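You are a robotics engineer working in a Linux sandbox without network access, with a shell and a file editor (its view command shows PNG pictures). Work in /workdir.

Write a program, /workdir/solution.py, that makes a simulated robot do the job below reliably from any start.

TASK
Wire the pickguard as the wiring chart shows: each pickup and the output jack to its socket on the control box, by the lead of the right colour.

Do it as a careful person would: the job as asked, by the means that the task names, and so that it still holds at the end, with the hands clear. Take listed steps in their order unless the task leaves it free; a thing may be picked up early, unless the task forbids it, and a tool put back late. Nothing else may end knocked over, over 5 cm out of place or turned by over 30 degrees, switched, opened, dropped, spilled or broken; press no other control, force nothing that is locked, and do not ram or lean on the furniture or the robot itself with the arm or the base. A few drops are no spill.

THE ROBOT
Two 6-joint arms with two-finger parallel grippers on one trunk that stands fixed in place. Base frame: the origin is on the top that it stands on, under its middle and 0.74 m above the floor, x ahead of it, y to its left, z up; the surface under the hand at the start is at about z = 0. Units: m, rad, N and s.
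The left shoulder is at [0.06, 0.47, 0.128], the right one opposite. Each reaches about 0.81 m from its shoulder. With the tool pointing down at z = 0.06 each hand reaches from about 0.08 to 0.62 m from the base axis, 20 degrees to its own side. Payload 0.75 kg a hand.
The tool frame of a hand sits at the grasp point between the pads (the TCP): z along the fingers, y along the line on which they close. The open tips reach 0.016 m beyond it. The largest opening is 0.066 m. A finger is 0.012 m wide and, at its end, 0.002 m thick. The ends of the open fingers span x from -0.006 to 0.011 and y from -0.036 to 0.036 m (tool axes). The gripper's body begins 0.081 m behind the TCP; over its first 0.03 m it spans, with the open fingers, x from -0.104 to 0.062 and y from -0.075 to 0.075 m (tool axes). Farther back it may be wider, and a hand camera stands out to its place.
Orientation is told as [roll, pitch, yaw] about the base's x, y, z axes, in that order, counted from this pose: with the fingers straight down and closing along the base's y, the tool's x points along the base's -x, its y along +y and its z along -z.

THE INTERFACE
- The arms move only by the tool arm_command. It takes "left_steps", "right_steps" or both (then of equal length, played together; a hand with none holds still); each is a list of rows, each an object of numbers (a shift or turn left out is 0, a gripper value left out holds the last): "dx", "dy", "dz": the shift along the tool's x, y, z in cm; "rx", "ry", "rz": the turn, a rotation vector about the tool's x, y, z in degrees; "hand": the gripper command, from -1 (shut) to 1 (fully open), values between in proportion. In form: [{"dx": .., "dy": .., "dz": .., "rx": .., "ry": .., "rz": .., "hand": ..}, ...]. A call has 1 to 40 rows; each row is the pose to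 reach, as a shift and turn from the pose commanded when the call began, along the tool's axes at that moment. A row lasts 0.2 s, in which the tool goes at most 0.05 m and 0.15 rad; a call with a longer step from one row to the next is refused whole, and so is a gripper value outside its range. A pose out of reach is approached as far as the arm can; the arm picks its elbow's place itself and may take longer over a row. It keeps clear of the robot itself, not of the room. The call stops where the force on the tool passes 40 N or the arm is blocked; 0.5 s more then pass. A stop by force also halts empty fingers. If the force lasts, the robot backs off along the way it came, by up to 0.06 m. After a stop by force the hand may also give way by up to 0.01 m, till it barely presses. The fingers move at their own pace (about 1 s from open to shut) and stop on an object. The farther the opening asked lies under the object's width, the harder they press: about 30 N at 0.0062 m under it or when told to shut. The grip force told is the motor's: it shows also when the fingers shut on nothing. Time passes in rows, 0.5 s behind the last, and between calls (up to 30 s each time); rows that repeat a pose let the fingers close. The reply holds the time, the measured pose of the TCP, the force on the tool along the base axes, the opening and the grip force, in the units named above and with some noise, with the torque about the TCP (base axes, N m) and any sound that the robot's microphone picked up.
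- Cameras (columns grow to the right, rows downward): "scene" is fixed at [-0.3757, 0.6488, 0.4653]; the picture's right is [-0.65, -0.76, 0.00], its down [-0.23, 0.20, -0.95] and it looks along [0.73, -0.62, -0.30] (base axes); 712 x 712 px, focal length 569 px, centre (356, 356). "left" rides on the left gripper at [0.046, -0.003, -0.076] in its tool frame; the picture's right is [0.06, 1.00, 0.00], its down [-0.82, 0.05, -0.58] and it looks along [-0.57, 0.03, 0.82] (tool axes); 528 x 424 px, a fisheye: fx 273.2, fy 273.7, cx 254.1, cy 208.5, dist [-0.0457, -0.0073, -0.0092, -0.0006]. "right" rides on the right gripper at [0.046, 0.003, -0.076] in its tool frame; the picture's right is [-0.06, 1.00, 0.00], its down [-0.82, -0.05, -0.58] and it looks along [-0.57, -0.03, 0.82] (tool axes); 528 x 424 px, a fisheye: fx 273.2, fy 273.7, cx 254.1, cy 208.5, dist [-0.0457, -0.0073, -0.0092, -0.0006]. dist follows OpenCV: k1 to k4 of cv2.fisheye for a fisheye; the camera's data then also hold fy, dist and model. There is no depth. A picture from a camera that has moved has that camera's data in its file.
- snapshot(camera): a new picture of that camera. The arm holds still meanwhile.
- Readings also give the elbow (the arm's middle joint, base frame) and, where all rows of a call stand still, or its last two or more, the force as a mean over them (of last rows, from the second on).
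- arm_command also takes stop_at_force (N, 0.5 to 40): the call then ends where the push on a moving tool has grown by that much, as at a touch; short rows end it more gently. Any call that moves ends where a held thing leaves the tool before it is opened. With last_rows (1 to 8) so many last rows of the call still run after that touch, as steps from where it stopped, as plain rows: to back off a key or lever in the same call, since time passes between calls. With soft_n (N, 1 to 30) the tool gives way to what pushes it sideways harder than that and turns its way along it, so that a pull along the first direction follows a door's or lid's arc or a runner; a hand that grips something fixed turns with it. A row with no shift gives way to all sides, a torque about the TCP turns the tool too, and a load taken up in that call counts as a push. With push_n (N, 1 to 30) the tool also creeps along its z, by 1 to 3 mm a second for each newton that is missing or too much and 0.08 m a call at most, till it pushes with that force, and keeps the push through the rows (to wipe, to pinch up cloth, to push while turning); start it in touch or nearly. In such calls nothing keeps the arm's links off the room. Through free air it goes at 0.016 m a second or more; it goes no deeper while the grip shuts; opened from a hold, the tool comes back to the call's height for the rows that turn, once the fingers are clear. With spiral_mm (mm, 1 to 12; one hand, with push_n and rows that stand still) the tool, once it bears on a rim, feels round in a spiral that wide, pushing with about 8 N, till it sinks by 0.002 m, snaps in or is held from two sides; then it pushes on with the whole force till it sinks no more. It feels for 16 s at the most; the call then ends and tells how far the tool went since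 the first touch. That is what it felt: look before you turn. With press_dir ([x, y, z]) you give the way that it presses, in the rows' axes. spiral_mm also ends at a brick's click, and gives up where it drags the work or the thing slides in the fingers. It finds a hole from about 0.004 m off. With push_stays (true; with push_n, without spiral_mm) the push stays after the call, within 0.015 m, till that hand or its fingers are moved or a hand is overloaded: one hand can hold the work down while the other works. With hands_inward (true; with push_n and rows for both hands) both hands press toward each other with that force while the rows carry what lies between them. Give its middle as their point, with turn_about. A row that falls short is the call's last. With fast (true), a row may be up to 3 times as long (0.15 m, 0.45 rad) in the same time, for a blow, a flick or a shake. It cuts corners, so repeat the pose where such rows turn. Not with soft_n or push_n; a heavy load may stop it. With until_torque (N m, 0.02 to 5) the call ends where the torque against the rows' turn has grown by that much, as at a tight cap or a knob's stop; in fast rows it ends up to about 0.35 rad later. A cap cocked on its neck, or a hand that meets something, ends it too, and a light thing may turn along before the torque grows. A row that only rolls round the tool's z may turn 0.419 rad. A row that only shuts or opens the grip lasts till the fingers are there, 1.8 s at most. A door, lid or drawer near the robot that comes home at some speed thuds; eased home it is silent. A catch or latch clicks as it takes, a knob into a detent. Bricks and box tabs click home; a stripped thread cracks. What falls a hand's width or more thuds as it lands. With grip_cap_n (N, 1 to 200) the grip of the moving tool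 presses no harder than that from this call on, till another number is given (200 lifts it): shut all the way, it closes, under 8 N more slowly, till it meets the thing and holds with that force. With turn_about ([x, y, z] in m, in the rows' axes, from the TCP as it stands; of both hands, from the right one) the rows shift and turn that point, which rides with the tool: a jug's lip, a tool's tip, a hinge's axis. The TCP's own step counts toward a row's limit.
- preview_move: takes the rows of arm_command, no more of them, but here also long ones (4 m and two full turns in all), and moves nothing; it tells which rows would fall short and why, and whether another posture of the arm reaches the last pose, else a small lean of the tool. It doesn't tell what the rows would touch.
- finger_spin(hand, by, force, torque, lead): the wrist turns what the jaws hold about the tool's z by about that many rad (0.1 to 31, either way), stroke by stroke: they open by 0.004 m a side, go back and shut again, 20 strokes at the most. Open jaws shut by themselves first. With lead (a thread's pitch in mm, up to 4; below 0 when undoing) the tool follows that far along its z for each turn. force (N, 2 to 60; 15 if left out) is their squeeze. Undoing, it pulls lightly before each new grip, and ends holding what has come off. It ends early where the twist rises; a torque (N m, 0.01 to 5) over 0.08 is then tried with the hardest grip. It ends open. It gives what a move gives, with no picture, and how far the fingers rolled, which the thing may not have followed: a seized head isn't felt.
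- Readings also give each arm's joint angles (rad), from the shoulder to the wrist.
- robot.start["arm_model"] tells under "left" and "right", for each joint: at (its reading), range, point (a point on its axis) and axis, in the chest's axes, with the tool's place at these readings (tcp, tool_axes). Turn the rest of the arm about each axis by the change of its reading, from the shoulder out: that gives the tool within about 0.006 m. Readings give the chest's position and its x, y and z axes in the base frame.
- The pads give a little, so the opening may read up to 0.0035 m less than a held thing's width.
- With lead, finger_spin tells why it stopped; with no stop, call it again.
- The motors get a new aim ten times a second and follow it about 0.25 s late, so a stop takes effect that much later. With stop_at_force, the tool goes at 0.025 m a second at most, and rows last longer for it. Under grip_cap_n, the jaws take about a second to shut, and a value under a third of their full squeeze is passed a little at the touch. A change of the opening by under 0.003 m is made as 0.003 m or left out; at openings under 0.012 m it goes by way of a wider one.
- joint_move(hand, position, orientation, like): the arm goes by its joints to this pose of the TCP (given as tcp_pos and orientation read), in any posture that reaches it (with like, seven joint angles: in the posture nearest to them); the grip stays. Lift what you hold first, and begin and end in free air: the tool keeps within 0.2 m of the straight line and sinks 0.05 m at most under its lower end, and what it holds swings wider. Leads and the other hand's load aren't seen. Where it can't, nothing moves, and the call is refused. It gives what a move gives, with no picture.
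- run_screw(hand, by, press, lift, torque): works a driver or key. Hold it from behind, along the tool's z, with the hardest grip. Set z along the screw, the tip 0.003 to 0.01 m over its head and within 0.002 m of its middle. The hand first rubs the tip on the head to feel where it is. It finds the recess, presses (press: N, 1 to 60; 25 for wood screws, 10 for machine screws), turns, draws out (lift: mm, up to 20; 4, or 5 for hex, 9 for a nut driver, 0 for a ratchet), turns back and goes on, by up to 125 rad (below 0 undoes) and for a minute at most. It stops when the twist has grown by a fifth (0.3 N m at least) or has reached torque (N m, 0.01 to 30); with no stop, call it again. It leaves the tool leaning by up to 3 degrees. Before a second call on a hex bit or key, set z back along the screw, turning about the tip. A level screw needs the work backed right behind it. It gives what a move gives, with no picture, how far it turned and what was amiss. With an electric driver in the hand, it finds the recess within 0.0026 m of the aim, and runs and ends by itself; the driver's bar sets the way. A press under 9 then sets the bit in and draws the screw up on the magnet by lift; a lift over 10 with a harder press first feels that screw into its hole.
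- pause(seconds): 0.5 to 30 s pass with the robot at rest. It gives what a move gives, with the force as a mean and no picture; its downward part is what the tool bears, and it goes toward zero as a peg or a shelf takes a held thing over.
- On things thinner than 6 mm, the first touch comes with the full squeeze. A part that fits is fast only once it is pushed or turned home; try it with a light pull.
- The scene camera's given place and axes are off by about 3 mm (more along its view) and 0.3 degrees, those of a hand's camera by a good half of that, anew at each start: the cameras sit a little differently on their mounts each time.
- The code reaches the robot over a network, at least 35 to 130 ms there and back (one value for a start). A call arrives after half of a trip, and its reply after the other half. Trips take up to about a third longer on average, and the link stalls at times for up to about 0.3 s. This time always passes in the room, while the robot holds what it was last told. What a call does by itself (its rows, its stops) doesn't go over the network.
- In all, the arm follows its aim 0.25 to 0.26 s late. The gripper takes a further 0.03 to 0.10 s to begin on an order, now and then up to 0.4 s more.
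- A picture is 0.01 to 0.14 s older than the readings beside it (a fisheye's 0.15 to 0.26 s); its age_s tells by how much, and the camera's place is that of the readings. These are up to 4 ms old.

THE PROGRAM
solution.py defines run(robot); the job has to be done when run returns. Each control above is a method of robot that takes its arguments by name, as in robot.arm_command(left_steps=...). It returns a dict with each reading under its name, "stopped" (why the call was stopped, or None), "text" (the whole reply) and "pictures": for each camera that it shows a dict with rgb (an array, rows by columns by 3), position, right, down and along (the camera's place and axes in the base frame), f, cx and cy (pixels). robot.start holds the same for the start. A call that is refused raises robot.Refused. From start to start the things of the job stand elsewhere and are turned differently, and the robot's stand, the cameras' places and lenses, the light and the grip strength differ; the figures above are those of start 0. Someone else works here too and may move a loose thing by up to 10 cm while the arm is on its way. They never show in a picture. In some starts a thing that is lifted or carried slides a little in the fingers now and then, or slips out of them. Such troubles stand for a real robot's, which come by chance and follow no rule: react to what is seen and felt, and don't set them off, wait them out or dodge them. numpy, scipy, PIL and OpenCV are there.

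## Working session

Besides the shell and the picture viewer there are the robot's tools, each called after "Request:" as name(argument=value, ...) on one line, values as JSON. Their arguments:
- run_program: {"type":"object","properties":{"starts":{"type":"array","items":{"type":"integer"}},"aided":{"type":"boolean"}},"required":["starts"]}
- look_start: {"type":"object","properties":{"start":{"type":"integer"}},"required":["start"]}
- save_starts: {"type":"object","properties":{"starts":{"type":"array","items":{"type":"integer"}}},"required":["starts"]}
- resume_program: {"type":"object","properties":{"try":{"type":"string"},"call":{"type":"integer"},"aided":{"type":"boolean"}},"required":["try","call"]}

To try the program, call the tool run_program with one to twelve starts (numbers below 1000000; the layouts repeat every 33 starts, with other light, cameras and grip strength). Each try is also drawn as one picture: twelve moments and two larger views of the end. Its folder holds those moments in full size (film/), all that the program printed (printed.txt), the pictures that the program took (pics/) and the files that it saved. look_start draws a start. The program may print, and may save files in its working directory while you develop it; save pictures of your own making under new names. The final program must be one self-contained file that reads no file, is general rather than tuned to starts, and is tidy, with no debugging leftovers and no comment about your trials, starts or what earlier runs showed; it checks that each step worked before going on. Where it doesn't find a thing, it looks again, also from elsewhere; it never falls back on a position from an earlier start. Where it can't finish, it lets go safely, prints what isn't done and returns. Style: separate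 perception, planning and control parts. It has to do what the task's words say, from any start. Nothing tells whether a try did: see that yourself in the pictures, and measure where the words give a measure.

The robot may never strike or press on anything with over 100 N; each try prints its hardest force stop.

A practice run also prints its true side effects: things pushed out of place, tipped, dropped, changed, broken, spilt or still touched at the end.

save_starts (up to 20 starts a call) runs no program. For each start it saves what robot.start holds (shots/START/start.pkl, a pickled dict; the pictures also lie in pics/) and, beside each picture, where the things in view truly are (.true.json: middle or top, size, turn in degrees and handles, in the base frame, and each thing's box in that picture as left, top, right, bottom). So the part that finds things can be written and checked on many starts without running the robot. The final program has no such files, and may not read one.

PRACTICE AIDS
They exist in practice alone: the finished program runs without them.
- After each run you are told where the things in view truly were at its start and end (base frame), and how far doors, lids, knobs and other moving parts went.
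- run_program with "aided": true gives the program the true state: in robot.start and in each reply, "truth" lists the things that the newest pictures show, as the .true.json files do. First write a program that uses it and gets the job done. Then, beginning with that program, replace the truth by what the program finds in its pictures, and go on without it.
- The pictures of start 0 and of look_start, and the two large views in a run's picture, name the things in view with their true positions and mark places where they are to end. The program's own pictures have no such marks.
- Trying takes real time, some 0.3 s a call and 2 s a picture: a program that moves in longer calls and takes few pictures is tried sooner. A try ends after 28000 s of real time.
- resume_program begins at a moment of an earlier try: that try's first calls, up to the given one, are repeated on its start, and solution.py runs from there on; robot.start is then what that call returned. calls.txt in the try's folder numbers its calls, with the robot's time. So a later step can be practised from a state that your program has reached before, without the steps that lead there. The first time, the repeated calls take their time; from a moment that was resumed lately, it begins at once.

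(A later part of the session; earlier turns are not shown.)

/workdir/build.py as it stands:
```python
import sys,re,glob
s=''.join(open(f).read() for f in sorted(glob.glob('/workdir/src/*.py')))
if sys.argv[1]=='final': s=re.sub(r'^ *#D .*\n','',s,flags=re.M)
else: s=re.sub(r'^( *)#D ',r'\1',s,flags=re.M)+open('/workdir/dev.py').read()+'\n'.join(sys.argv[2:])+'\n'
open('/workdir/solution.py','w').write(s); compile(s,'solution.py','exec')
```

```bash
cd /workdir && python3 build.py final && sed -n 1,560p solution.py
```

```text
import contextlib
import itertools

import numpy as np
import cv2
from scipy import ndimage
from scipy.interpolate import CubicSpline
from scipy.spatial.transform import Rotation

# ============================================================================
# Geometry
# ============================================================================

TOOL_DOWN = np.diag([-1.0, 1.0, -1.0])
UP = np.array([0.0, 0.0, 1.0])
MOVING_JOINTS = [0, 1, 3, 4, 5, 6]


def turn(rotvec):
    """Rotation matrix of a rotation vector."""
    return cv2.Rodrigues(np.asarray(rotvec, float))[0]


def rotvec(matrix):
    return Rotation.from_matrix(matrix).as_rotvec()


def nearest_rotation(matrix):
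    u, _, vt = np.linalg.svd(matrix)
    return u @ vt


def hand_axes(angles):
    """Axes of the hand frame for [roll, pitch, yaw]: with the fingers down, x is ahead, y left and z up."""
    return Rotation.from_euler("xyz", angles).as_matrix()


def tool_axes(angles):
    return hand_axes(angles) @ TOOL_DOWN


def wrap(angle):
    return (angle + np.pi) % (2 * np.pi) - np.pi


def heading(yaw):
    return np.array([np.cos(yaw), np.sin(yaw), 0.0])


def unit(vector):
    return vector / (np.linalg.norm(vector, axis=-1, keepdims=True) + 1e-12)


class Chain:
    """Kinematics of one arm."""

    def __init__(self, start, side):
        model = start["arm_model"][side]
        chest = np.array(start["chest position"])
        self.rest = np.array(model["at"])[MOVING_JOINTS]
        self.limits = np.array(model["range"])[MOVING_JOINTS]
        self.points = np.array(model["point"])[MOVING_JOINTS] + chest
        self.axes = unit(np.array(model["axis"])[MOVING_JOINTS])
        self.tcp = np.array(model["tcp"]) + chest
        self.tool = nearest_rotation(np.array(model["tool_axes"]).T)

    def forward(self, q):
        """Tool position, tool axes and Jacobian at the joint angles q."""
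        rot, shift = np.eye(3), np.zeros(3)
        axes, points = np.empty((6, 3)), np.empty((6, 3))
        for i in range(6):
            axes[i], points[i] = rot @ self.axes[i], rot @ self.points[i] + shift
            rot = rot @ turn(self.axes[i] * (q[i] - self.rest[i]))
            shift = points[i] - rot @ self.points[i]
        position = rot @ self.tcp + shift
        return position, rot @ self.tool, np.vstack([np.cross(axes, position - points).T, axes.T])

    def inverse(self, position, axes, seed):
        """Joint angles near seed that give the pose, or None."""
        q = np.array(seed, float)
        for _ in range(40):
            here, rot, jac = self.forward(q)
            error = np.r_[position - here, rotvec(axes @ rot.T)]
            if np.abs(error).max() < 1e-5:
                return q
            step = np.linalg.solve(jac.T @ jac + 1e-6 * np.eye(6), jac.T @ error)
            q += step * min(1.0, 0.3 / np.abs(step).max())
        return None


# ============================================================================
# Perception: the pickguard, and the hands' errors against it
# ============================================================================

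# Board frame: origin on the table under the face of socket N, x into the sockets, y to the left.
GUARD_TOP = 0.026
SOCKET_HEIGHT = 0.0385
RING_RADIUS = 0.008
SOCKETS = {"NECK": 0.1664, "MIDDLE": 0.1132, "BRIDGE": 0.060,
           "N": 0.0, "M": -0.034, "B": -0.068, "OUT": -0.102, "JACK": -0.1933}
BAND_WIDTH = 0.013
# The inner edge of the pickguard's white border in mm, in pieces that have the border on their right.
BAND_PIECES = [
    [(-51.1, 186.0), (-54.9, 140.6), (-55.9, 110.4), (-55.5, 85.3), (-52.7, 55.3), (-49.3, 32.6), (-46.3, 10.0),
     (-45.1, -12.5), (-46.1, -35.1), (-48.2, -57.8), (-49.7, -77.8), (-49.7, -97.9), (-46.5, -115.5),
     (-38.7, -130.5), (-27.4, -139.6), (-12.6, -144.6), (5.0, -146.3), (20.0, -145.2), (35.7, -141.5),
     (50.1, -134.9), (59.4, -127.6)],
    [(-4.0, 203.3), (-22.6, 203.5), (-44.0, 203.0)],
    [(62.0, 183.5), (18.0, 183.5)],
    [(69.1, 32.4), (74.1, 45.0), (84.9, 77.6), (87.5, 90.3), (91.8, 130.5), (92.7, 148.1), (93.6, 186.0)]]
LABELLED = (0.032, 0.189)       # span of y in which labels lie over the border's inner edge
# What stands on the pickguard and beside it: x, y and z from and to.
BLOCKS = np.array([
    [(0.0, 0.089), (0.153, 0.179), (0.026, 0.051)], [(0.0, 0.089), (0.100, 0.126), (0.026, 0.051)],
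    [(0.0, 0.089), (0.047, 0.073), (0.026, 0.051)], [(0.0, 0.073), (-0.120, 0.019), (0.026, 0.051)],
    [(0.028, 0.068), (-0.115, 0.014), (0.051, 0.064)], [(-0.004, 0.05), (-0.209, -0.178), (0.010, 0.051)]])


class Board:
    """Where the board with the pickguard lies."""

    def __init__(self, pose):
        self.pose = np.array(pose, float)

    @property
    def axes(self):
        return turn(UP * self.pose[2])

    def to_base(self, points):
        return np.asarray(points) @ self.axes.T + np.r_[self.pose[:2], 0]

    def to_local(self, points):
        return (points - np.r_[self.pose[:2], 0]) @ self.axes

    def socket(self, name):
        return self.to_base([0.0, SOCKETS[name], SOCKET_HEIGHT])


def band_stations():
    """Points on the border's inner edge, and the directions from them into the border."""
    points, normals = [], []
    for piece in BAND_PIECES:
        piece = np.c_[np.array(piece) / 1000, np.full(len(piece), GUARD_TOP)]
        length = np.r_[0, np.cumsum(np.linalg.norm(np.diff(piece, axis=0), axis=1))]
        curve, stations = CubicSpline(length, piece), np.arange(0, length[-1], 0.004)
        points.append(curve(stations))
        normals.append(np.cross(unit(curve(stations, 1)), UP))
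    return np.vstack(points), np.vstack(normals)


def white_edges():
    """Points where the board turns white, each with the direction into the white and that along the edge."""
    inner, into = band_stations()
    along = np.cross(UP, into)
    plain = (inner[:, 0] > -0.046) | (inner[:, 1] < LABELLED[0]) | (inner[:, 1] > LABELLED[1])
    edges = [(inner[plain], into[plain], along[plain]), (inner + BAND_WIDTH * into - 0.0007 * UP, -into, along)]
    angle = np.arange(16) * np.pi / 8
    radial = np.c_[0 * angle, np.cos(angle), np.sin(angle)]
    for y in SOCKETS.values():
        edges.append(([-0.0002, y, SOCKET_HEIGHT] + RING_RADIUS * radial, -radial, np.cross([1, 0, 0], radial)))
    return [np.vstack(column) for column in zip(*edges)]


BAND_INNER, BAND_INTO = band_stations()
EDGE_POINTS, EDGE_INTO, EDGE_ALONG = white_edges()
ON_RING = EDGE_POINTS[:, 2] > GUARD_TOP + 0.001


def hidden_by_blocks(eye, points):
    """Which points the blocks hide from the eye, both in the board frame."""
    span = (points - eye)[:, None, :, None]
    crossing = np.sort((BLOCKS - eye[:, None]) / np.where(np.abs(span) < 1e-9, 1e-9, span), axis=-1)
    enter, leave = crossing[..., 0].max(-1), crossing[..., 1].min(-1)
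    return ((enter < leave) & (enter > 0) & (enter < 1)).any(1)


def match_band(view, board, reach):
    """The board's pose, within reach of the given one, at which the white border fits the view best."""
    pitch, best = 0.002, (-np.inf, board.pose)
    middle = BAND_INNER + BAND_INTO * BAND_WIDTH / 2
    shifts = np.arange(-reach, reach + 1e-6, pitch)
    low, high = middle.min(0) - reach - 0.06, middle.max(0) + reach + 0.06
    colours, known = view.seen_from_above(board.to_base(level_grid(low, high, GUARD_TOP, pitch)))
    white = np.log(colours.min(-1) + 20)
    ridge = np.minimum(white - cv2.morphologyEx(white, cv2.MORPH_OPEN, np.ones((13, 13))), 0.7)
    ridge = cv2.GaussianBlur((ridge - 0.15) * known, (0, 0), 1.0).astype(np.float32)
    for yaw in np.radians(np.arange(-9, 9.1, 1.5)):
        places = (middle @ turn(UP * yaw).T)[::2, :2]
        grid = places + np.stack(np.meshgrid(shifts, shifts, indexing="ij"), -1)[:, :, None]
        score = sample(ridge, ((grid - low[:2]) / pitch)[..., ::-1]).mean(-1)
        i, j = np.unravel_index(score.argmax(), score.shape)
        if score[i, j] > best[0]:
            best = score[i, j], np.r_[board.to_base([shifts[i], shifts[j], 0])[:2], board.pose[2] + yaw]
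    return Board(best[1])


def measure_edges(view, camera, board, reach, among=True):
    """The white edges found within reach px of where they should be: indices, picture normals, places along these."""
    eye, points = board.to_local(camera.position), board.to_base(EDGE_POINTS)
    pixels = camera.project(points)
    tangent = unit(camera.project(board.to_base(EDGE_POINTS + 1e-4 * EDGE_ALONG)) - pixels)
    normal = tangent[:, ::-1] * [1, -1]
    scale = ((camera.project(board.to_base(EDGE_POINTS + 1e-3 * EDGE_INTO)) - pixels) * normal).sum(1)
    normal *= np.sign(scale)[:, None]
    facing = np.where(ON_RING, unit(eye - EDGE_POINTS)[:, 0] < -0.3, True)
    usable = (among & facing & (np.abs(scale) > np.where(ON_RING, 0.6, 0.3)) & view.shows(pixels)
              & ~hidden_by_blocks(eye, EDGE_POINTS) & (~ON_RING | (reach <= 4)))
    steps = np.arange(-reach - 3, reach + 3.01, 0.25)
    lines = pixels[:, None] + steps[:, None] * normal[:, None]
    profile = sum(sample(view.rgb[..., 2], lines + k * tangent[:, None]) for k in (-0.7, 0, 0.7)) / 3
    rise = ndimage.gaussian_filter1d(profile, 3.2, order=1, axis=1) * 4
    rise *= view.shows(lines)
    peak = (rise * (np.abs(steps) <= reach) * (1 - 0.4 * (steps / reach) ** 2)).argmax(1).clip(1, len(steps) - 2)
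    before, top, after = (rise[np.arange(len(peak)), peak + k] for k in (-1, 0, 1))
    found = usable & (top > 9) & (np.abs(before - after) < 2 * (2 * top - before - after))
    shift = steps[peak] + 0.125 * (after - before) / np.maximum(2 * top - before - after, 1e-6)
    return np.flatnonzero(found), normal[found], ((pixels * normal).sum(1) + shift)[found]


def edge_misfit(camera, board, edges):
    index, normal, place = edges
    return (camera.project(board.to_base(EDGE_POINTS[index])) * normal).sum(1) - place - camera.hand.errors[12]


def fit(misfit, start, mean, spread, scale, rounds=4):
    """Robust least squares with a Gaussian prior; misfits well beyond scale count for little."""
    x = np.array(start, float)
    for _ in range(rounds):
        values = misfit(x)
        jac = np.stack([(misfit(x + 1e-3 * row) - values) / 1e-3 for row in np.diag(spread)], 1)
        weight = 1 / (scale ** 2 * (1 + (values / scale) ** 2) ** 2)
        x += spread * np.linalg.solve(jac.T @ (jac * weight[:, None]) + np.eye(len(x)),
                                      -jac.T @ (weight * values) - (x - mean) / spread)
    return x


def register(view, board, reach):
    """The board's edges in one view, found without trusting the camera's place; None if they don't fit."""
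    board, given = match_band(view, board, reach), view.camera
    pivot = board.to_base([0, 0, GUARD_TOP])

    def moved(x):
        return Camera(view.hand, pivot + x[:3] + turn(x[3:]) @ (given.position - pivot), turn(x[3:]) @ given.axes)

    x, spread = np.zeros(6), np.array([0.01, 0.01, 0.01, 0.04, 0.04, 0.02])
    for search in (14, 12, 9, 7, 5, 4, 3, 2):
        edges = measure_edges(view, moved(x), board, search)
        if len(edges[0]) < 40:
            return None
        x = fit(lambda x: edge_misfit(moved(x), board, edges), x, 0, spread, search * 0.6, 3)
    return edges if np.sum(np.abs(edge_misfit(moved(x), board, edges)) < 0.7) >= 70 else None


class Survey:
    """The board's pose and the hands' errors, fitted to all views of the board together."""

    ERROR_SPREAD = np.r_[np.full(6, 0.03), np.full(3, 0.002), np.full(3, 0.004), 0.3]

    def __init__(self, hands, guess):
        self.hands, self.board, self.views = hands, Board(guess), []

    def add(self, view):
        edges = register(view, self.board, 0.04 if self.views else 0.1)
        if edges is None:
            return False
        if not self.views:
            self.board.pose = match_band(view, self.board, 0.1).pose
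        self.views.append((view, edges))
        for scale in (30, 8, 2):
            self.solve(scale, 2)
        return True

    def misfit(self, x):
        self.board.pose = x[:3]
        for hand, errors in zip(self.hands, x[3:].reshape(-1, 13)):
            hand.errors = errors
        return np.concatenate([edge_misfit(view.camera, self.board, edges) for view, edges in self.views])

    def solve(self, scale, rounds):
        start = np.concatenate([self.board.pose] + [hand.errors for hand in self.hands])
        spread = np.concatenate([np.full(3, 0.1)] + [self.ERROR_SPREAD] * len(self.hands))
        mean = np.r_[self.board.pose, 0 * start[3:]]
        return self.misfit(fit(self.misfit, start, mean, spread, scale, rounds))

    def refine(self):
        """Measure all edges again where they are now expected; gives each view's count of edges that fit."""
        for reach, scale in ((4, 2), (2, 1)):
            self.views = [(view, measure_edges(view, view.camera, self.board, reach)) for view, _ in self.views]
            self.solve(scale, 3)
        return [np.sum(np.abs(edge_misfit(view.camera, self.board, edges)) < 0.7) for view, edges in self.views]


# ============================================================================
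# Perception: plugs and leads
# ============================================================================

COLOURS = ("white", "yellow", "blue", "red")
PLUG_RADIUS = 0.005
CORD_RADIUS = 0.0016
BODY_HALF = 0.012       # a plug's place is the middle of its body
BOOT_MIDDLE = -0.0175
PIN_TIP = 0.0255
BOARD_TOP = 0.010
BOARD_LOW, BOARD_HIGH = np.array([-0.074, -0.224]), np.array([0.117, 0.232])
GUARD_OUTLINE = np.vstack([(BAND_INNER + BAND_WIDTH * BAND_INTO)[BAND_INNER[:, 1] < 0.1861][:105, :2],
                           [(0.075, -0.11), (0.075, 0.0), (0.105, 0.14), (0.105, 0.21), (-0.06, 0.216)]])


class Plug:
    """A plug's place and the direction of its pin."""

    def __init__(self, centre, yaw, pitch, score=0.0):
        self.centre, self.yaw, self.pitch, self.score = np.array(centre, float), yaw, pitch, score

    @property
    def axis(self):
        return axis_of(self.yaw, self.pitch)

    def at(self, along):
        return self.centre + np.multiply.outer(along, self.axis)


def axis_of(yaw, pitch):
    """Direction for a yaw and a pitch; a positive pitch points down."""
    return np.stack([np.cos(yaw) * np.cos(pitch), np.sin(yaw) * np.cos(pitch), -np.sin(pitch) + 0 * yaw], -1)


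def ground_height(board, points):
    """Height of what lies under the points: table, board, pickguard or block."""
    local = board.to_local(np.reshape(points, (-1, 3)))
    height = BOARD_TOP * np.all((local[:, :2] > BOARD_LOW) & (local[:, :2] < BOARD_HIGH), axis=1)
    outline = GUARD_OUTLINE.astype(np.float32)
    for i in np.flatnonzero(height):
        if cv2.pointPolygonTest(outline, (float(local[i, 0]), float(local[i, 1])), False) >= 0:
            height[i] = GUARD_TOP
    over = np.all((local[:, None, :2] > BLOCKS[:, :2, 0]) & (local[:, None, :2] < BLOCKS[:, :2, 1]), axis=2)
    return np.maximum(height, (over * BLOCKS[:, 2, 1]).max(1)).reshape(np.shape(points)[:-1])


def ramp(values, low, high):
    return np.clip((values - low) / (high - low), 0, 1)


def colour_maps(view):
    """For each lead's colour, how much each pixel looks like it, from 0 to 1."""
    logs = np.log(cv2.GaussianBlur(view.rgb, (0, 0), 0.6) + 8)
    warm, pale = logs[..., 0] - logs[..., 1], logs[..., 1] - logs[..., 2]
    grey = (np.abs(warm) < 0.15) & (np.abs(pale) < 0.2) & (logs[..., 1] > 4.2) & (view.free > 0)
    if grey.sum() > 500:
        warm, pale = warm - np.median(warm[grey]), pale - np.median(pale[grey])
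    dimmest = view.rgb.min(-1)
    usual = cv2.medianBlur(dimmest.astype(np.uint8), 61).astype(np.float32)
    lit = ramp(view.rgb.max(-1), 20, 40)
    return {"blue": lit * ramp(-warm - pale, 0.2, 0.6),
            "red": lit * ramp(warm - pale, 0.15, 0.55) * ramp(warm, 0.2, 0.5),
            "yellow": lit * ramp(pale - 2 * warm, 0.12, 0.34) * ramp(warm, -0.25, -0.1) * ramp(pale, 0.15, 0.3),
            "white": (ramp(np.log((dimmest + 8) / (usual + 8)), 0.05, 0.19)
                      * ramp(-np.hypot(warm, pale), -0.22, -0.12) * ramp(dimmest, 70, 100))}


def bright_lines(view):
    """How much each pixel is part of something narrow and bright, unlike the light beside a shadow; from 0 to 1."""
    logs = np.log(cv2.GaussianBlur(view.rgb.min(-1), (0, 0), 1.2) + 8)
    return ramp(cv2.morphologyEx(logs, cv2.MORPH_TOPHAT, cv2.getStructuringElement(cv2.MORPH_ELLIPSE, (27, 27))),
                0.12, 0.22)


def board_whites(view, board):
    """Mask of the board's own white parts: border, labels and sockets."""
    mask, camera = np.zeros(view.free.shape, np.uint8), view.camera
    inner, into = BAND_INNER, BAND_INTO
    for a, b in zip(inner - 0.002 * into, inner + (BAND_WIDTH + 0.002) * into):
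        ends = camera.project(board.to_base([a, b]))
        thickness = 1 + int(0.003 * view.hand.focal[0] / np.linalg.norm(board.to_base(a) - camera.position))
        cv2.line(mask, *ends.round().astype(int).tolist(), 1, thickness)
    for low, high, z in (((-0.058, 0.037), (-0.042, 0.218), GUARD_TOP), ((-0.062, -0.212), (-0.040, -0.172), BOARD_TOP),
                         ((-0.004, -0.125), (0.11, 0.222), GUARD_TOP), ((0.0, -0.21), (0.07, 0.18), 0.05)):
        corners = np.array([(*low, z), (low[0], high[1], z), (*high, z), (high[0], low[1], z), (*low, z)])
        cv2.fillPoly(mask, [camera.project(board.to_base(subdivided(corners, 0.01))).round().astype(np.int32)], 1)
    return mask > 0


class Sighting:
    """What one view shows of the loose plugs of one colour."""

    def __init__(self, view, colour, board=None, seated=()):
        self.camera, maps = view.camera, colour_maps(view)
        known = view.free > 0
        if board is not None:
            whites = board_whites(view, board)
            maps["white"] *= ~whites
            known &= ~whites | (colour != "white")
        covered = np.zeros(known.shape, np.uint8)
        for plug in seated:
            thickness = int(0.013 * view.hand.focal[0] / np.linalg.norm(plug.centre - self.camera.position)) + 2
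            cv2.line(covered, *self.camera.project(plug.at(np.array([-0.018, 0.012]))).round().astype(int).tolist(),
                     1, thickness)
        self.known = (known & (covered == 0)).astype(np.float32)
        self.signal = ((maps[colour] - 0.5) * self.known).astype(np.float32)
        maps["white"] *= bright_lines(view)
        self.own_lead = maps.pop(colour).astype(np.float32)
        self.other_leads = np.max(list(maps.values()), 0).astype(np.float32)

    def scores(self, centres, axes, margin):
        """How well the outlines of plugs at these places fit: 1 at best, 0 where nothing is seen."""
        along, across, towards, weight = outline_probes(margin).T
        sight = unit(centres - self.camera.position)
        side = unit(np.cross(axes, sight))
        rim = np.cross(side, axes) * -np.sign((axes * sight).sum(-1, keepdims=True))
        points = (centres[:, None] + along[:, None] * axes[:, None] + across[:, None] * side[:, None]
                  + towards[:, None] * rim[:, None])
        return sample(self.signal, self.camera.project(points)) @ weight * 2 / np.abs(weight).sum()

    def share(self, lead_map, points):
        """The share of the points at which a map shows a lead."""
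        return sample(lead_map, self.camera.project(points)).mean()


def outline_probes(margin):
    """Points just inside (weight above 0) and just outside a plug's outline: along, across, towards the eye, weight."""
    probes = []
    sides = [(s, 0.0051, 1) for s in np.linspace(-0.009, 0.009, 7)]
    sides += [(-0.0145, 0.0037, 1.5), (-0.017, 0.0033, 1.5), (-0.0195, 0.0028, 1.5)]
    for along, radius, weight in sides:
        for side in (-1, 1):
            probes += [(along, side * (radius - margin), 0, weight), (along, side * (radius + margin), 0, -weight)]
    for angle in np.radians([40, 55, 125, 140]):
        for sign in (-1, 1):
            probes.append((BODY_HALF - 1.2 * sign * margin, 0.0049 * np.cos(angle), 0.0049 * np.sin(angle), 2 * sign))
    probes += [(-0.024, 0, 0, 1.5), (-0.027, 0, 0, 1.5), (0.021, 0, 0, -1.5), (0.031, 0, 0, -1.5)]
    return np.array(probes)


def best_of(score, start, spread, rounds=10, count=250):
    """The parameters near start with the highest score, by ever narrower random search."""
    chance = np.random.default_rng(0)
    mean, shape = np.array(start, float), np.diag(np.square(spread))
    for _ in range(rounds):
        tries = chance.multivariate_normal(mean, shape, count, method="eigh")
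        elite = tries[np.argsort(-score(tries))[:count // 8]]
        mean, shape = elite.mean(0), 0.75 * np.cov(elite.T) + 0.25 * shape
    return mean, score(mean[None])[0]


def find_plugs(sighting, board):
    """The plugs that one view shows, taken to lie level on what is under them; the clearest first."""
    camera = sighting.camera
    thickness = cv2.distanceTransform((sighting.signal > 0).astype(np.uint8), cv2.DIST_L2, 5)
    rows, columns = np.nonzero((thickness >= 1.9) & (thickness == cv2.dilate(thickness, np.ones((9, 9)))))
    yaws, found, tried = np.radians(np.arange(0, 360, 12)), [], []
    for i in np.argsort(-thickness[rows, columns])[:120]:
        ray = camera.rays([columns[i], rows[i]])
        if ray[2] > -0.35:
            continue
        for level in (GUARD_TOP, BOARD_TOP, 0.0):
            seed = camera.position + ray * (level + PLUG_RADIUS - camera.position[2]) / ray[2]
            if ground_height(board, seed) >= level:
                break
        size = thickness[rows[i], columns[i]] * np.linalg.norm(seed - camera.position) / camera.hand.focal[0]
        behind = board.to_local(seed)[0] > 0.1 and BOARD_LOW[1] < board.to_local(seed)[1] < BOARD_HIGH[1]
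        if behind or not 0.0028 < size < 0.009 or any(np.linalg.norm(seed - other) < 0.006 for other in tried):
            continue
        tried.append(seed)
        axes = np.repeat(axis_of(yaws, 0.0), 7, 0)
        centres = seed + axes * np.tile(np.linspace(-0.009, 0.009, 7), len(yaws))[:, None]
        scores = sighting.scores(centres, axes, 0.0018)
        if scores.max() > 0.4:
            best = scores.argmax()
            x, score = best_of(lambda x: sighting.scores(np.c_[x[:, :2], np.full(len(x), seed[2])],
                                                         axis_of(x[:, 2], 0.0), 0.0013),
                               np.r_[centres[best, :2], yaws[best // 7]], [0.002, 0.002, 0.1], 5, 80)
            found.append(Plug(np.r_[x[:2], seed[2]], x[2], 0.0, score))
    return distinct([plug for plug in found if plug.score > 0.5])


def distinct(plugs):
    """The plugs without repeats, the clearest first."""
    kept = []
    for plug in sorted(plugs, key=lambda plug: -plug.score):
        if all(np.linalg.norm((plug.centre - other.centre)[:2]) > 0.012 for other in kept):
            kept.append(plug)
    return kept


def nearest(plugs, place, radius):
    """The plugs within a radius of a place, the nearest first."""
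    def distance(plug):
        return np.linalg.norm(plug.centre - place)

    return sorted((plug for plug in plugs if distance(plug) < radius), key=distance)


def fit_plug(sightings, guess):
    """The plug near guess that fits several views; its score is that of the worst of them."""
    def scores(x, margin):
        return np.array([sighting.scores(x[:, :3], axis_of(x[:, 3], x[:, 4]), margin) for sighting in sightings])

    x = np.r_[guess.centre, guess.yaw, guess.pitch]
    free = np.array([1, 1, len(sightings) > 1, 1, len(sightings) > 1])
    for margin, spread in ((0.0018, [0.003, 0.003, 0.004, 0.1, 0.15]), (0.0007, [0.001, 0.001, 0.0015, 0.03, 0.06])):
        x, _ = best_of(lambda x: scores(x, margin).mean(0), x, free * spread)
    return Plug(x[:3], x[3], x[4], (scores(x[None], 0.0013).min() + scores(x[None], 0.0013).mean()) / 2)


def settled(plug, board):
    """The plug laid exactly level on what is under it, if that is how it seems to lie; else the plug as it is."""
    rear, front = ground_height(board, plug.at(np.array([-BODY_HALF, BODY_HALF])))
    tilted = abs(plug.pitch) > (0.12 if plug.score > 0.85 else 0.35)
    if rear != front or tilted or not -0.003 < plug.centre[2] - PLUG_RADIUS - rear < 0.0042:
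        return plug
    return Plug(np.r_[plug.centre[:2], rear + PLUG_RADIUS], plug.yaw, 0.0, plug.score)


def find_cords(sighting, board):
    """Straight stretches of a lead's cord that lie on the bare table, each given as a plug lying there."""
    camera = sighting.camera
    thickness = cv2.distanceTransform((sighting.signal > 0).astype(np.uint8), cv2.DIST_L2, 5)
    rows, columns = np.nonzero((thickness > 0) & (thickness == cv2.dilate(thickness, np.ones((3, 3)))))
    rays = camera.rays(np.c_[columns, rows])
    rays = rays[rays[:, 2] < -0.55]
    seeds = camera.position + rays * (CORD_RADIUS - camera.position[2]) / rays[:, 2:]
    yaws = np.radians(np.arange(0, 180, 7.5))
    along = axis_of(yaws, 0.0)[:, None] * np.linspace(-0.012, 0.012, 9)[:, None]
    across = np.cross(UP, axis_of(yaws, 0.0))[:, None] * 0.0055
    found = []
    for seed in seeds[ground_height(board, seeds) == 0]:
        on, left, right = (sample(sighting.signal, camera.project(seed + along + side * across)).mean(1)
                           for side in (0, 1, -1))
        scores = on - np.maximum(left, right)
        found.append(Plug(np.r_[seed[:2], PLUG_RADIUS], yaws[scores.argmax()], 0.0, scores.max()))
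    return distinct([cord for cord in found if cord.score > 0.7])


def plug_in_socket(board, socket):
    return Plug(board.socket(socket) - BODY_HALF * board.axes[:, 0], board.pose[2], 0.0)


def measure_gap(view, colour, board, socket):
    """How clearly a view shows a plug of the colour in a socket (up to 1), and how far that plug is from home."""
    sighting, home = Sighting(view, colour), plug_in_socket(board, socket)

    def scores(x, margin):
        centres = home.centre + np.c_[-x[:, 0], x[:, 1], 0 * x[:, 0]] @ board.axes.T
        return sighting.scores(centres, axis_of(home.yaw + x[:, 2], 0.0), margin)

    gaps = np.arange(-0.002, 0.012, 0.0005)
    start = gaps[scores(np.c_[gaps, 0 * gaps, 0 * gaps], 0.0013).argmax()]
    x, _ = best_of(lambda x: scores(x, 0.0008), [start, 0, 0], [0.001, 0.0006, 0.02], 6, 120)
    return scores(x[None], 0.0013)[0] * (abs(x[1]) < 0.003 and x[0] < 0.0085), x[0]


def is_plugged_in(plug, board, sockets):
    """Whether a plug that was taken to lie on the pickguard is rather in one of the sockets."""
    x, y, _ = board.to_local(plug.centre)
    return (-0.021 < x < 0 and abs(wrap(plug.yaw - board.pose[2])) < 0.3
            and any(abs(y - SOCKETS[socket]) < 0.012 for socket in sockets))


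# ============================================================================
# Perception: the plug between the fingers
```

```bash
cd /workdir && sed -n 560,1030p solution.py
```

```text
# Perception: the plug between the fingers
# ============================================================================

HEIGHT_NOISE = 0.0006       # of a held plug's height, as one picture tells it


def pin_probes(margin):
    """Points inside (weight above 0) and outside the pin's outline in the picture: along, across, upward, weight."""
    probes = [(0.0275 - 1.3 * margin, 0, 0, 5), (0.0275 + 1.3 * margin, 0, 0, -5)]
    for along, side in itertools.product((0.020, 0.0225, 0.025), (-1, 1)):
        probes += [(along, side * (0.0016 - margin), 0, 1), (along, side * (0.0016 + margin), 0, -1)]
    return np.array(probes)


def boot_probes(margin):
    """The same for the boot and the body's shoulder."""
    probes = []
    for side in (-1, 1):
        for along, radius in ((-0.015, 0.0035), (-0.017, 0.0031), (-0.019, 0.0028)):
            probes += [(along, side * (radius - margin), 0, 1), (along, side * (radius + margin), 0, -1)]
        for along, across, upward in ((-0.0212, 0.0021, -0.0012), (-0.0112, 0.0046, -0.002)):
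            probes += [(along + margin, side * across, upward, 2), (along - margin, side * across, upward, -2)]
    return np.array(probes)


def find_held(view, colour, expected):
    """The held plug in the hand frame, from a view with its pin over the board; the expected one if that is unclear."""
    camera = view.hand.camera_on_tool().carried(np.zeros(3), TOOL_DOWN)
    logs = np.log(cv2.GaussianBlur(view.rgb, (0, 0), 0.8) + 8)
    warmth = logs[..., 0] - logs[..., 2]
    ahead = sample(warmth, camera.project(level_grid((0.028, -0.004), (0.036, 0.004), expected.centre[2], 0.001)))
    metal, coloured = ramp(1 - warmth / max(np.percentile(ahead, 75), 0.2), 0, 0.7), colour_maps(view)[colour]
    frame, spread = hand_axes((0, expected.pitch, 0)).T, np.array([0.004, 0.001, 0.0025])

    def fits(shifts, margin):
        return np.array([sample(signal, camera.project(expected.centre + shifts[:, None] + probes[:, :3] @ frame))
                         @ probes[:, 3] * 2 / np.abs(probes[:, 3]).sum()
                         for signal, probes in ((metal, pin_probes(margin)), (coloured, boot_probes(margin)))])

    shift = np.zeros(3)
    for margin, width, count in ((0.0013, 1.2, 600), (0.0006, 0.3, 200)):
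        shift, _ = best_of(lambda x: fits(x, margin).mean(0) - 0.012 * ((x / spread) ** 2).sum(1),
                           shift, width * spread, 6, count)
    pin, boot = fits(shift[None], 0.001)[:, 0]
    if pin < 0.6 or boot < 0.5:
        return expected
    shift[2] -= np.clip(shift[2], -HEIGHT_NOISE, HEIGHT_NOISE)
    return Plug(expected.centre + shift, 0.0, expected.pitch, min(pin, boot))


def as_tilted(held, expected):
    """The held plug with its pin's tip kept, but the tip's odd height put down to a tilt: one view can't tell which."""
    pitch = held.pitch + np.clip((expected.centre[2] - held.centre[2]) / PIN_TIP, -0.2, 0.2)
    return Plug(held.at(PIN_TIP) - PIN_TIP * axis_of(0.0, pitch), 0.0, pitch, held.score)


# ============================================================================
# Perception: cameras
# ============================================================================

# A finger's outline as its camera sees it: tool x, distance out from the pad, tool z.
FINGER_OUTLINE = np.array([
    (0.008, 0.0, 0.016), (-0.001, 0.0, 0.016), (-0.0135, 0.0, -0.058), (-0.03, 0.0, -0.09), (0.0, 0.09, -0.09),
    (0.014, 0.09, -0.025), (0.014, 0.028, -0.025), (0.014, 0.0124, -0.029), (0.008, 0.002, 0.016)])
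FIELD_RADIUS = 270      # px
LOWEST_ROW = 385


class Hand:
    """Where one hand and its camera truly are, given the joint readings."""

    def __init__(self, start, side):
        self.side = side
        self.chain = Chain(start, side)
        picture = start["pictures"][side]
        self.focal = np.array([picture["f"], picture["fy"]])
        self.centre = np.array([picture["cx"], picture["cy"]])
        self.distortion = np.array(picture["dist"])
        axes = tool_axes(start[side + "_orientation"])
        self.mount = axes.T @ (np.array(picture["position"]) - start[side + "_tcp_pos"])
        self.mount_axes = axes.T @ self.given_axes(picture)
        # Joint offsets, shift and turn of the camera on its mount, and the px by which white things grow.
        self.errors = np.zeros(13)

    @staticmethod
    def given_axes(picture):
        return nearest_rotation(np.array([picture["right"], picture["down"], picture["along"]]).T)

    @property
    def offset(self):
        return self.errors[:6]

    def joints_at(self, picture, seed):
        """The joint readings that belong to a picture."""
        axes = self.given_axes(picture) @ self.mount_axes.T
        q = self.chain.inverse(np.array(picture["position"]) - axes @ self.mount, axes, seed)
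        return seed if q is None else q

    def camera_on_tool(self):
        return Camera(self, self.mount + self.errors[6:9], turn(self.errors[9:12]) @ self.mount_axes)

    def camera(self, q):
        position, axes, _ = self.chain.forward(q + self.offset)
        return self.camera_on_tool().carried(position, axes)


class Camera:
    """A hand's fisheye camera at a place."""

    def __init__(self, hand, position, axes):
        self.hand, self.position, self.axes = hand, position, axes

    def carried(self, position, axes):
        return Camera(self.hand, position + axes @ self.position, axes @ self.axes)

    def bend(self, angle):
        return 1 + np.polyval(np.r_[self.hand.distortion[::-1], 0], np.minimum(angle, 1.3) ** 2)

    def project(self, points):
        local = (points - self.position) @ self.axes
        radius = np.hypot(local[..., 0], local[..., 1]) + 1e-12
        angle = np.arctan2(radius, local[..., 2])
        return local[..., :2] * (angle * self.bend(angle) / radius)[..., None] * self.hand.focal + self.hand.centre

    def rays(self, pixels):
        flat = (np.asarray(pixels, float) - self.hand.centre) / self.hand.focal
        radius = np.linalg.norm(flat, axis=-1) + 1e-12
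        angle = radius
        for _ in range(10):
            angle = radius / self.bend(angle)
        return np.concatenate([flat * (np.sin(angle) / radius)[..., None], np.cos(angle)[..., None]], -1) @ self.axes.T


class View:
    """A hand camera's picture with the joint readings at which it was taken."""

    def __init__(self, hand, picture, seed, opening):
        self.hand = hand
        self.q = hand.joints_at(picture, seed)
        self.rgb = np.asarray(picture["rgb"], np.float32)
        self.free = self.unhidden(opening)

    @property
    def camera(self):
        return self.hand.camera(self.q)

    def unhidden(self, opening):
        """Mask of the pixels that show the room, not the fingers."""
        mask = np.zeros(self.rgb.shape[:2], np.uint8)
        cv2.circle(mask, tuple(int(c) for c in self.hand.centre), FIELD_RADIUS, 1, -1)
        mask[LOWEST_ROW:] = 0
        for side in (-1, 1):
            outline = subdivided(np.vstack([FINGER_OUTLINE, FINGER_OUTLINE[:1]]), 0.004)
            outline[:, 1] = side * (outline[:, 1] + opening / 2)
            cv2.fillPoly(mask, [self.hand.camera_on_tool().project(outline).round().astype(np.int32)], 0)
        return cv2.erode(mask, np.ones((9, 9), np.uint8), borderValue=0).astype(np.float32)

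    def shows(self, pixels):
        return sample(self.free, pixels) > 0.99

    def seen_from_above(self, points):
        """The colours at points of a level grid, and where they are known."""
        pixels = self.camera.project(points)
        return sample(self.rgb, pixels), self.shows(pixels)


def sample(image, pixels):
    """Values of an image at an array of (column, row) places; zero outside it."""
    flat = np.asarray(pixels, np.float32).reshape(-1, 2)
    padded = np.pad(flat, ((0, -len(flat) % 256), (0, 0))).reshape(-1, 256, 2)
    values = cv2.remap(image, padded, None, cv2.INTER_LINEAR)
    return values.reshape((-1,) + image.shape[2:])[:len(flat)].reshape(np.shape(pixels)[:-1] + image.shape[2:])


def level_grid(low, high, z, pitch):
    """Points of a level grid; rows run along x, columns along y."""
    x, y = np.meshgrid(np.arange(low[0], high[0], pitch), np.arange(low[1], high[1], pitch), indexing="ij")
    return np.stack([x, y, np.full_like(x, z)], -1)


def subdivided(points, pitch):
    """Points along a polyline, about pitch apart."""
    length = np.r_[0, np.cumsum(np.linalg.norm(np.diff(points, axis=0), axis=1))]
    stations = np.linspace(0, length[-1], int(length[-1] / pitch) + 2)
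    return np.stack([np.interp(stations, length, column) for column in points.T], -1)


# ============================================================================
# Planning
# ============================================================================

# The wiring chart: each lead's colour and its two sockets, in the order in which they are plugged.
WIRING = {"blue": ("B", "BRIDGE"), "yellow": ("M", "MIDDLE"), "red": ("OUT", "JACK"), "white": ("N", "NECK")}
CORD_LENGTH = {"blue": 0.235, "yellow": 0.295, "red": 0.20, "white": 0.335}
# The span of y before the board in which a cord can swing without leaving the bench or meeting other work.
OPEN_SPAN = (-0.19, 0.22)

GRIP_DEPTH = 0.0102     # from the TCP down to the axis of a plug that is taken with the finger tips on the table
# A finger's inner and outer faces: distance out from the pad, and height over the tip.
FINGER_SECTION = [(0.0, 0.0), (0.002, 0.0), (0.005, 0.010), (0.011, 0.026), (0.022, 0.05)]
# Openings with which a plug is taken, each with the hand's distance to the left of the plug.
FINGER_GAPS = [(0.022, 0.0), (0.017, 0.0), (0.018, 0.003), (0.018, -0.003)]
EYE = np.array([-0.046, 0.0, 0.076])     # about where a hand has its camera, in the hand frame
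ARM_LENGTH, HAND_LENGTH = 0.596, 0.2     # shoulder to wrist with the elbow still bent; wrist to TCP
REACH = 0.58                             # from the shoulder, with the fingers down on the table
WRIST_TURN = 2.8                         # of the hand, either way from the direction of the arm
TRAVEL_HEIGHT, CARRY_HEIGHT = 0.10, 0.08
PARKED = {"right": (0.28, -0.45, 0.22), "left": (0.28, 0.40, 0.22)}

# Hand poses from which the bench is searched for the board, and for leads.
BOARD_SEARCH = [(0.36, -0.19, 0.20), (0.30, -0.22, 0.24), (0.38, -0.28, 0.22), (0.33, -0.12, 0.22)]
LOOKOUTS = ([("right", place, 0.0) for place in
             [(0.25, -0.45), (0.39, -0.47), (0.20, -0.28), (0.31, -0.28), (0.18, -0.10), (0.30, -0.10), (0.24, 0.03)]]
            + [("left", place, 0.0) for place in [(0.19, 0.14), (0.30, 0.14), (0.41, 0.15), (0.50, 0.22)]]
            + [("right", place, 1.5) for place in [(0.25, -0.38), (0.25, -0.20), (0.25, -0.03), (0.37, -0.35)]]
            + [("right", place, -1.2) for place in [(0.20, -0.32), (0.36, -0.20), (0.33, -0.05), (0.48, -0.46)]])
LOOKOUT_HEIGHT, LOOKOUT_PITCH = 0.16, 0.3

# Hand poses in the board frame, varied enough to tell the joints' offsets from the camera's.
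SURVEY_POSES = {
    "right": [((-0.03, -0.17, 0.11), (0, 0.15, 0)), ((-0.06, -0.20, 0.09), (0, -0.3, 0.3)),
              ((-0.05, -0.05, 0.10), (0, -0.2, 0)), ((-0.14, 0.0, 0.11), (0, -0.1, 0.2)),
              ((-0.04, 0.11, 0.10), (0, 0.1, 0)), ((0.0, 0.08, 0.14), (0, 0, -1.2)),
              ((-0.02, 0.0, 0.16), (0.35, 0.3, 0)), ((0.02, -0.08, 0.14), (0, 0, 1.3)),
              ((-0.05, -0.10, 0.13), (0, 0.45, 0.6)), ((0.0, 0.0, 0.17), (0, 0.1, 2.6))],
    "left": [((-0.05, 0.22, 0.14), (0, -0.1, -0.8)), ((-0.06, 0.19, 0.11), (0, -0.25, 0)),
             ((-0.16, 0.20, 0.11), (0, -0.2, -0.4)), ((-0.08, 0.21, 0.11), (-0.35, 0.2, 0.2)),
             ((0.0, 0.25, 0.12), (0, -0.1, -1.57)), ((0.04, 0.25, 0.15), (0.2, 0, -2.3)),
             ((-0.14, 0.30, 0.13), (0, -0.45, -0.9))]}


def socket_views(board, socket):
    """Hand poses that show a socket, as (side, position, angles): from above, and aslant to get out of glare."""
    for side, sideways, pitch, yaw in (("right", 0.0, 0.1, 0.0), ("right", -0.12, -0.3, 1.5), ("right", 0.0, 0.1, -1.3),
                                       ("right", 0.12, 0.1, -1.57), ("left", 0.12, -0.3, -1.5)):
        angles = (0, pitch, board.pose[2] + yaw)
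        yield side, board.to_base([-0.01, SOCKETS[socket] + sideways, 0.18]) - hand_axes(angles) @ EYE, angles


def bearing(hand, position):
    """Direction and distance of a place from a hand's shoulder."""
    x, y = position[:2] - hand.chain.points[0, :2]
    return np.arctan2(y, x), np.hypot(x, y)


def lifted(hand, position, angles, height):
    """The pose at a height above a position, drawn toward the shoulder where it would be out of reach."""
    place = np.r_[position[:2], height]
    wrist = place + HAND_LENGTH * hand_axes(angles)[:, 2] - hand.chain.points[1]
    excess = np.hypot(*wrist[:2]) - np.sqrt(ARM_LENGTH ** 2 - wrist[2] ** 2)
    return place - max(excess, 0) * unit(wrist * [1, 1, 0]), angles


def lookouts_near(place):
    """The lookouts as (side, position, angles), those that see a place best first."""
    def cost(lookout):
        _, position, yaw = lookout
        return np.linalg.norm(position - 0.04 * heading(yaw)[:2] - place[:2]) + 0.08 * (yaw != 0)

    return [(side, (*position, LOOKOUT_HEIGHT), (0, LOOKOUT_PITCH, yaw))
            for side, position, yaw in sorted(LOOKOUTS, key=cost)]


class Grasp:
    """A way to take a plug: by which arm, which way round, and with what lean of the hand."""

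    def __init__(self, side, plug, backwards, lean, yaw):
        self.side, self.plug, self.backwards, self.lean, self.yaw = side, plug, backwards, lean, yaw
        self.along, self.aside, self.opening = 0.0, 0.0, 0.022
        self.cost, self.blocked, self.crowded, self.places = 0.0, 0.0, False, []
        self.partner = None     # the lead's other plug, where it lies beside this one

    @property
    def ready_to_insert(self):
        return self.side == "right" and not self.backwards and self.lean == 0 and not self.crowded

    @property
    def angles(self):
        yaw = self.yaw + wrap(self.plug.yaw + np.pi * self.backwards - self.yaw)
        return np.array([0.0, np.clip(self.plug.pitch, -0.6, 0.6) * (-1) ** self.backwards + self.lean, yaw])

    @property
    def position(self):
        angles = self.angles
        return self.holding_at(self.plug.at(self.along) + self.aside * hand_axes(angles)[:, 1], angles)

    def holding_at(self, centre, angles):
        """Where the hand is when it has the plug at a place."""
        return centre + hand_axes(angles)[:, 2] * (GRIP_DEPTH + 0.006 * abs(self.lean))

    def repeats(self, other):
        return ((self.side, self.backwards, self.lean) == (other.side, other.backwards, other.lean)
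                and np.linalg.norm(self.plug.centre - other.plug.centre) < 0.01)

    def swept_points(self, nearest):
        """Points on the ground that the finger tips pass as they shut, from so near the plug's axis outward."""
        reach = self.opening / 2 + 0.004
        local = level_grid((-0.011, -reach), (0.005, reach + 1e-4), -0.014, 0.001).reshape(-1, 3)
        return self.position + local[np.abs(local[:, 1] + self.aside) > nearest] @ hand_axes(self.angles).T

    def meets_board(self, board, margin):
        """Whether the open fingers, thicker by a margin, would come down on the board or on what stands on it."""
        local = [(x, side * (self.opening / 2 + out + margin * (out > 0)), up - 0.016)
                 for x in (-0.010, -0.004, 0.003) for side in (-1, 1) for out, up in FINGER_SECTION]
        points = self.position + np.array(local) @ hand_axes(self.angles).T
        ground = ground_height(board, points)
        return np.any((ground > 0) & (ground - points[:, 2] > 0.003))

    def fit_fingers(self, sighting, board):
        """Choose the hand's place at the plug and the opening that keep the fingers clearest of cords and board."""
        choices = []
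        for along, (opening, aside) in itertools.product((0.0, 0.002, -0.002, -0.004), FINGER_GAPS):
            self.along, self.opening, self.aside = along, opening, aside
            others = sighting.share(sighting.other_leads, self.swept_points(0.0055))
            blocked = (others + sighting.share(sighting.own_lead, self.swept_points(0.008))
                       + 0.15 * self.meets_board(board, 0.002) + self.meets_board(board, -0.001))
            cost = blocked + 2 * abs(along) - 3 * opening + 12 * abs(aside)
            choices.append((cost, blocked, others > 0.025, along, opening, aside))
        _, self.blocked, self.crowded, self.along, self.opening, self.aside = min(choices)


def grasps_of(hands, plug, leans):
    """The grasps on a plug that the arms' reach and the wrists allow."""
    for (side, hand), backwards, lean in itertools.product(hands.items(), (False, True), leans):
        direction, distance = bearing(hand, plug.centre)
        twist = wrap(plug.yaw + np.pi * backwards - direction)
        if distance < REACH and abs(twist) < WRIST_TURN:
            yield Grasp(side, plug, backwards, lean, direction + twist)


class LeadPlanner:
    """Plans how to move one lead without winding up its cord or sweeping things away with it."""

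    def __init__(self, hands, board, colour, filled, others):
        self.hands, self.board, self.colour, self.others = hands, board, colour, others
        first, second = WIRING[colour]
        self.anchor = first if first in filled else second if second in filled else None
        self.socket = second if self.anchor == first else first

    def from_anchor(self, place):
        """The way from where the cord leaves its plugged end to a place, in the board frame."""
        return self.board.to_local(place)[:2] - (-0.04, SOCKETS[self.anchor])

    def strain(self, place, slack):
        """How much farther a place is from the lead's plugged end than a length of cord reaches with ease."""
        return 0.0 if self.anchor is None else max(np.linalg.norm(self.from_anchor(place)) - 0.75 * slack, 0.0)

    def easy_turn(self, plug, partner):
        """The turn that points a plug at the sockets and unwinds its cord."""
        pin = wrap(plug.yaw - self.board.pose[2])
        if self.anchor is not None:
            x, y = self.from_anchor(plug.centre)
            chord = np.arctan2(y, x) % (2 * np.pi)
            return 2 * np.pi * (SOCKETS[self.socket] < SOCKETS[self.anchor]) - chord - wrap(pin - chord)
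        if partner is not None:
            sense = -np.sign(np.cross(plug.axis, partner.centre - plug.centre)[2])
            return sense * (-sense * pin % (2 * np.pi))
        return -pin

    def open_places(self):
        """Places on the table before the board, each with a cost for its distance from the socket and other plugs."""
        for x, y in itertools.product((-0.21, -0.18, -0.15, -0.12), np.linspace(*OPEN_SPAN, 15)):
            place = self.board.to_base([x, y, PLUG_RADIUS + 0.002])
            if 0.21 < bearing(self.hands["right"], place)[1] < 0.52:
                yield place, (2 * abs(y - SOCKETS[self.socket]) + 4 * abs(x + 0.175)
                              + sum(np.linalg.norm(place - other.centre) < 0.045 for other in self.others))

    def resting_places(self, grasp, easy):
        """Hand poses that lay a held plug ready for the right hand, as (cost, position, angles), the best first."""
        hand, pin, poses = self.hands[grasp.side], grasp.plug.yaw - self.board.pose[2], []
        for place, cost in self.open_places():
            direction, distance = bearing(hand, place)
            way = np.linalg.norm(place - grasp.plug.centre)
            cost += way + (way < 0.04) + 50 * (self.strain(place, CORD_LENGTH[self.colour]) + max(distance - 0.55, 0))
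            for rest in np.radians([-60, -30, 0, 30, 60, 90, 120]):
                # The cord may turn the plug back a good way, and the right hand must still be able to take it.
                awkward = max(abs(rest - bearing(self.hands["right"], place)[0]) - 1.5, 0)
                twist = wrap(grasp.yaw + rest - pin - direction)
                if abs(twist) < WRIST_TURN - 0.1:
                    angles = np.array([0.0, grasp.lean, direction + twist])
                    turning = turn_cost(angles[2] - grasp.yaw - rest, easy) + 0.1 * abs(rest) + 0.5 * awkward
                    poses.append((cost + turning, grasp.holding_at(place, angles), angles))
        return sorted(poses, key=lambda pose: pose[0])

    def plug_grasps(self, plugs, tried):
        """All ways to take one of the plugs: the most direct first, those tried before late."""
        options, middle = [], self.board.to_base([-0.2, np.mean(OPEN_SPAN), 0])
        for plug in plugs:
            partner = next((other for other in plugs if other is not plug and plug.axis @ other.axis > 0.5
                            and np.linalg.norm(other.centre - plug.centre) < 0.08), None)
            easy = self.easy_turn(plug, partner)
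            # A plug's cord swings toward its partner as it turns; that side should be the open bench.
            swing = 0.0 if partner is None else unit(partner.centre - plug.centre) @ unit(middle - plug.centre)
            for grasp in grasps_of(self.hands, plug, (0, 0.4, -0.4)):
                grasp.partner, grasp.places = partner, self.resting_places(grasp, easy)
                distance = bearing(self.hands[grasp.side], plug.centre)[1]
                grasp.cost = (turn_cost(self.board.pose[2] - grasp.yaw, easy) if grasp.ready_to_insert
                              else 2 + grasp.places[0][0])
                grasp.cost += (2 * abs(grasp.lean) + 4 * (plug.score < 0.7) - plug.score - 0.7 * swing
                               + 5 * max(0.22 - distance, distance - 0.5, 0)
                               + 1.5 * sum(grasp.repeats(other) for other in tried))
                options.append(grasp)
        return sorted(options, key=lambda grasp: grasp.cost)

    def cord_grasps(self, cords, stuck, tried):
        """Ways to take the cord near a stuck plug and pull it into the open, the best first."""
        options = []
        for cord in cords:
            tail = np.linalg.norm(cord.centre - stuck)
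            for grasp in grasps_of(self.hands, cord, (0,)):
                hand, slack = self.hands[grasp.side], CORD_LENGTH[self.colour] - tail
                grasp.places = sorted(
                    ((10 * abs(np.linalg.norm(place - cord.centre) - 0.07) + 6 * self.board.to_local(place)[0]
                      + 50 * max(self.strain(place, slack) - self.strain(cord.centre, slack), 0)
                      + 50 * max(bearing(hand, place)[1] - 0.55, 0), place + 0.02 * UP, grasp.angles)
                     for place, _ in self.open_places()), key=lambda pose: pose[0])
                grasp.cost = (10 * tail + grasp.places[0][0] + 0.3 * (grasp.side == "left")
                              + 0.2 * abs(grasp.yaw - bearing(hand, cord.centre)[0])
                              + sum(grasp.repeats(other) for other in tried))
                if tail > 0.03 and not grasp.meets_board(self.board, 0.002):
                    options.append(grasp)
        return sorted(options, key=lambda grasp: grasp.cost)


def turn_cost(angle, easy):
    """The cost of turning a plug by an angle: high if that is the other way round than the easy turn."""
    return abs(angle) * (0.1 if abs(angle - easy) < np.pi else 2.0)


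def sliding_poses(board, position, angles, grasp):
    """Where a held plug goes first, so that its loop of cord swings away from the other work.

    The loop is stiff: it swings toward a plug that is pulled or lifted, and away from one that is pushed.
    """
    forward, inward = heading(grasp.plug.yaw), heading(grasp.plug.yaw + np.pi / 2)
    inward *= -np.sign(inward @ board.axes[:, 1])
    lane = position + np.outer(np.linspace(0, 0.06, 7), inward)[:, None] + np.outer((-0.03, 0, 0.03), forward)
    if (grasp.partner is None or board.to_local(position)[1] < OPEN_SPAN[1]
            or ground_height(board, lane).max() > BOARD_TOP):
        return []
    position = position + forward * (-0.018 if (grasp.partner.centre - position) @ inward > 0 else 0.025)
    return [(position + 0.015 * inward, angles), (position + 0.06 * inward + 0.03 * UP, angles)]


def turning_pose(hand, board, position, angles):
    """Where a held plug goes, turned as little as can be, before it may be turned; None if it may be turned at once."""
    x, y, _ = board.to_local(position)
    if OPEN_SPAN[0] < y < OPEN_SPAN[1]:
        return None
    place = board.to_base([min(x, -0.13), np.clip(y, *OPEN_SPAN), CARRY_HEIGHT])
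    direction = bearing(hand, place)[0]
    return place, np.array([0.0, angles[1], direction + np.clip(angles[2] - direction, -2.7, 2.7)])


class Line:
    """The line along which a held plug goes into a socket, aimed so far left of and above the hole."""

    def __init__(self, board, socket, held, aim=(0, 0)):
        self.axes, self.axis = board.axes, board.axes[:, 0]
        self.hole = board.socket(socket) + self.axes[:, 1:] @ aim
        self.tip = held.at(PIN_TIP)
        self.angles = np.array([0.0, -held.pitch, board.pose[2]])

    def pose(self, depth, above=0.0):
        """The hand's pose with the pin's tip that deep, and that far above the line."""
        return self.hole + depth * self.axis + above * UP - hand_axes(self.angles) @ self.tip, self.angles

    def tip_of(self, arm):
        """How deep the pin's tip is, and how far left of and above the line."""
        return (arm.position + hand_axes(arm.angles) @ self.tip - self.hole) @ self.axes
```

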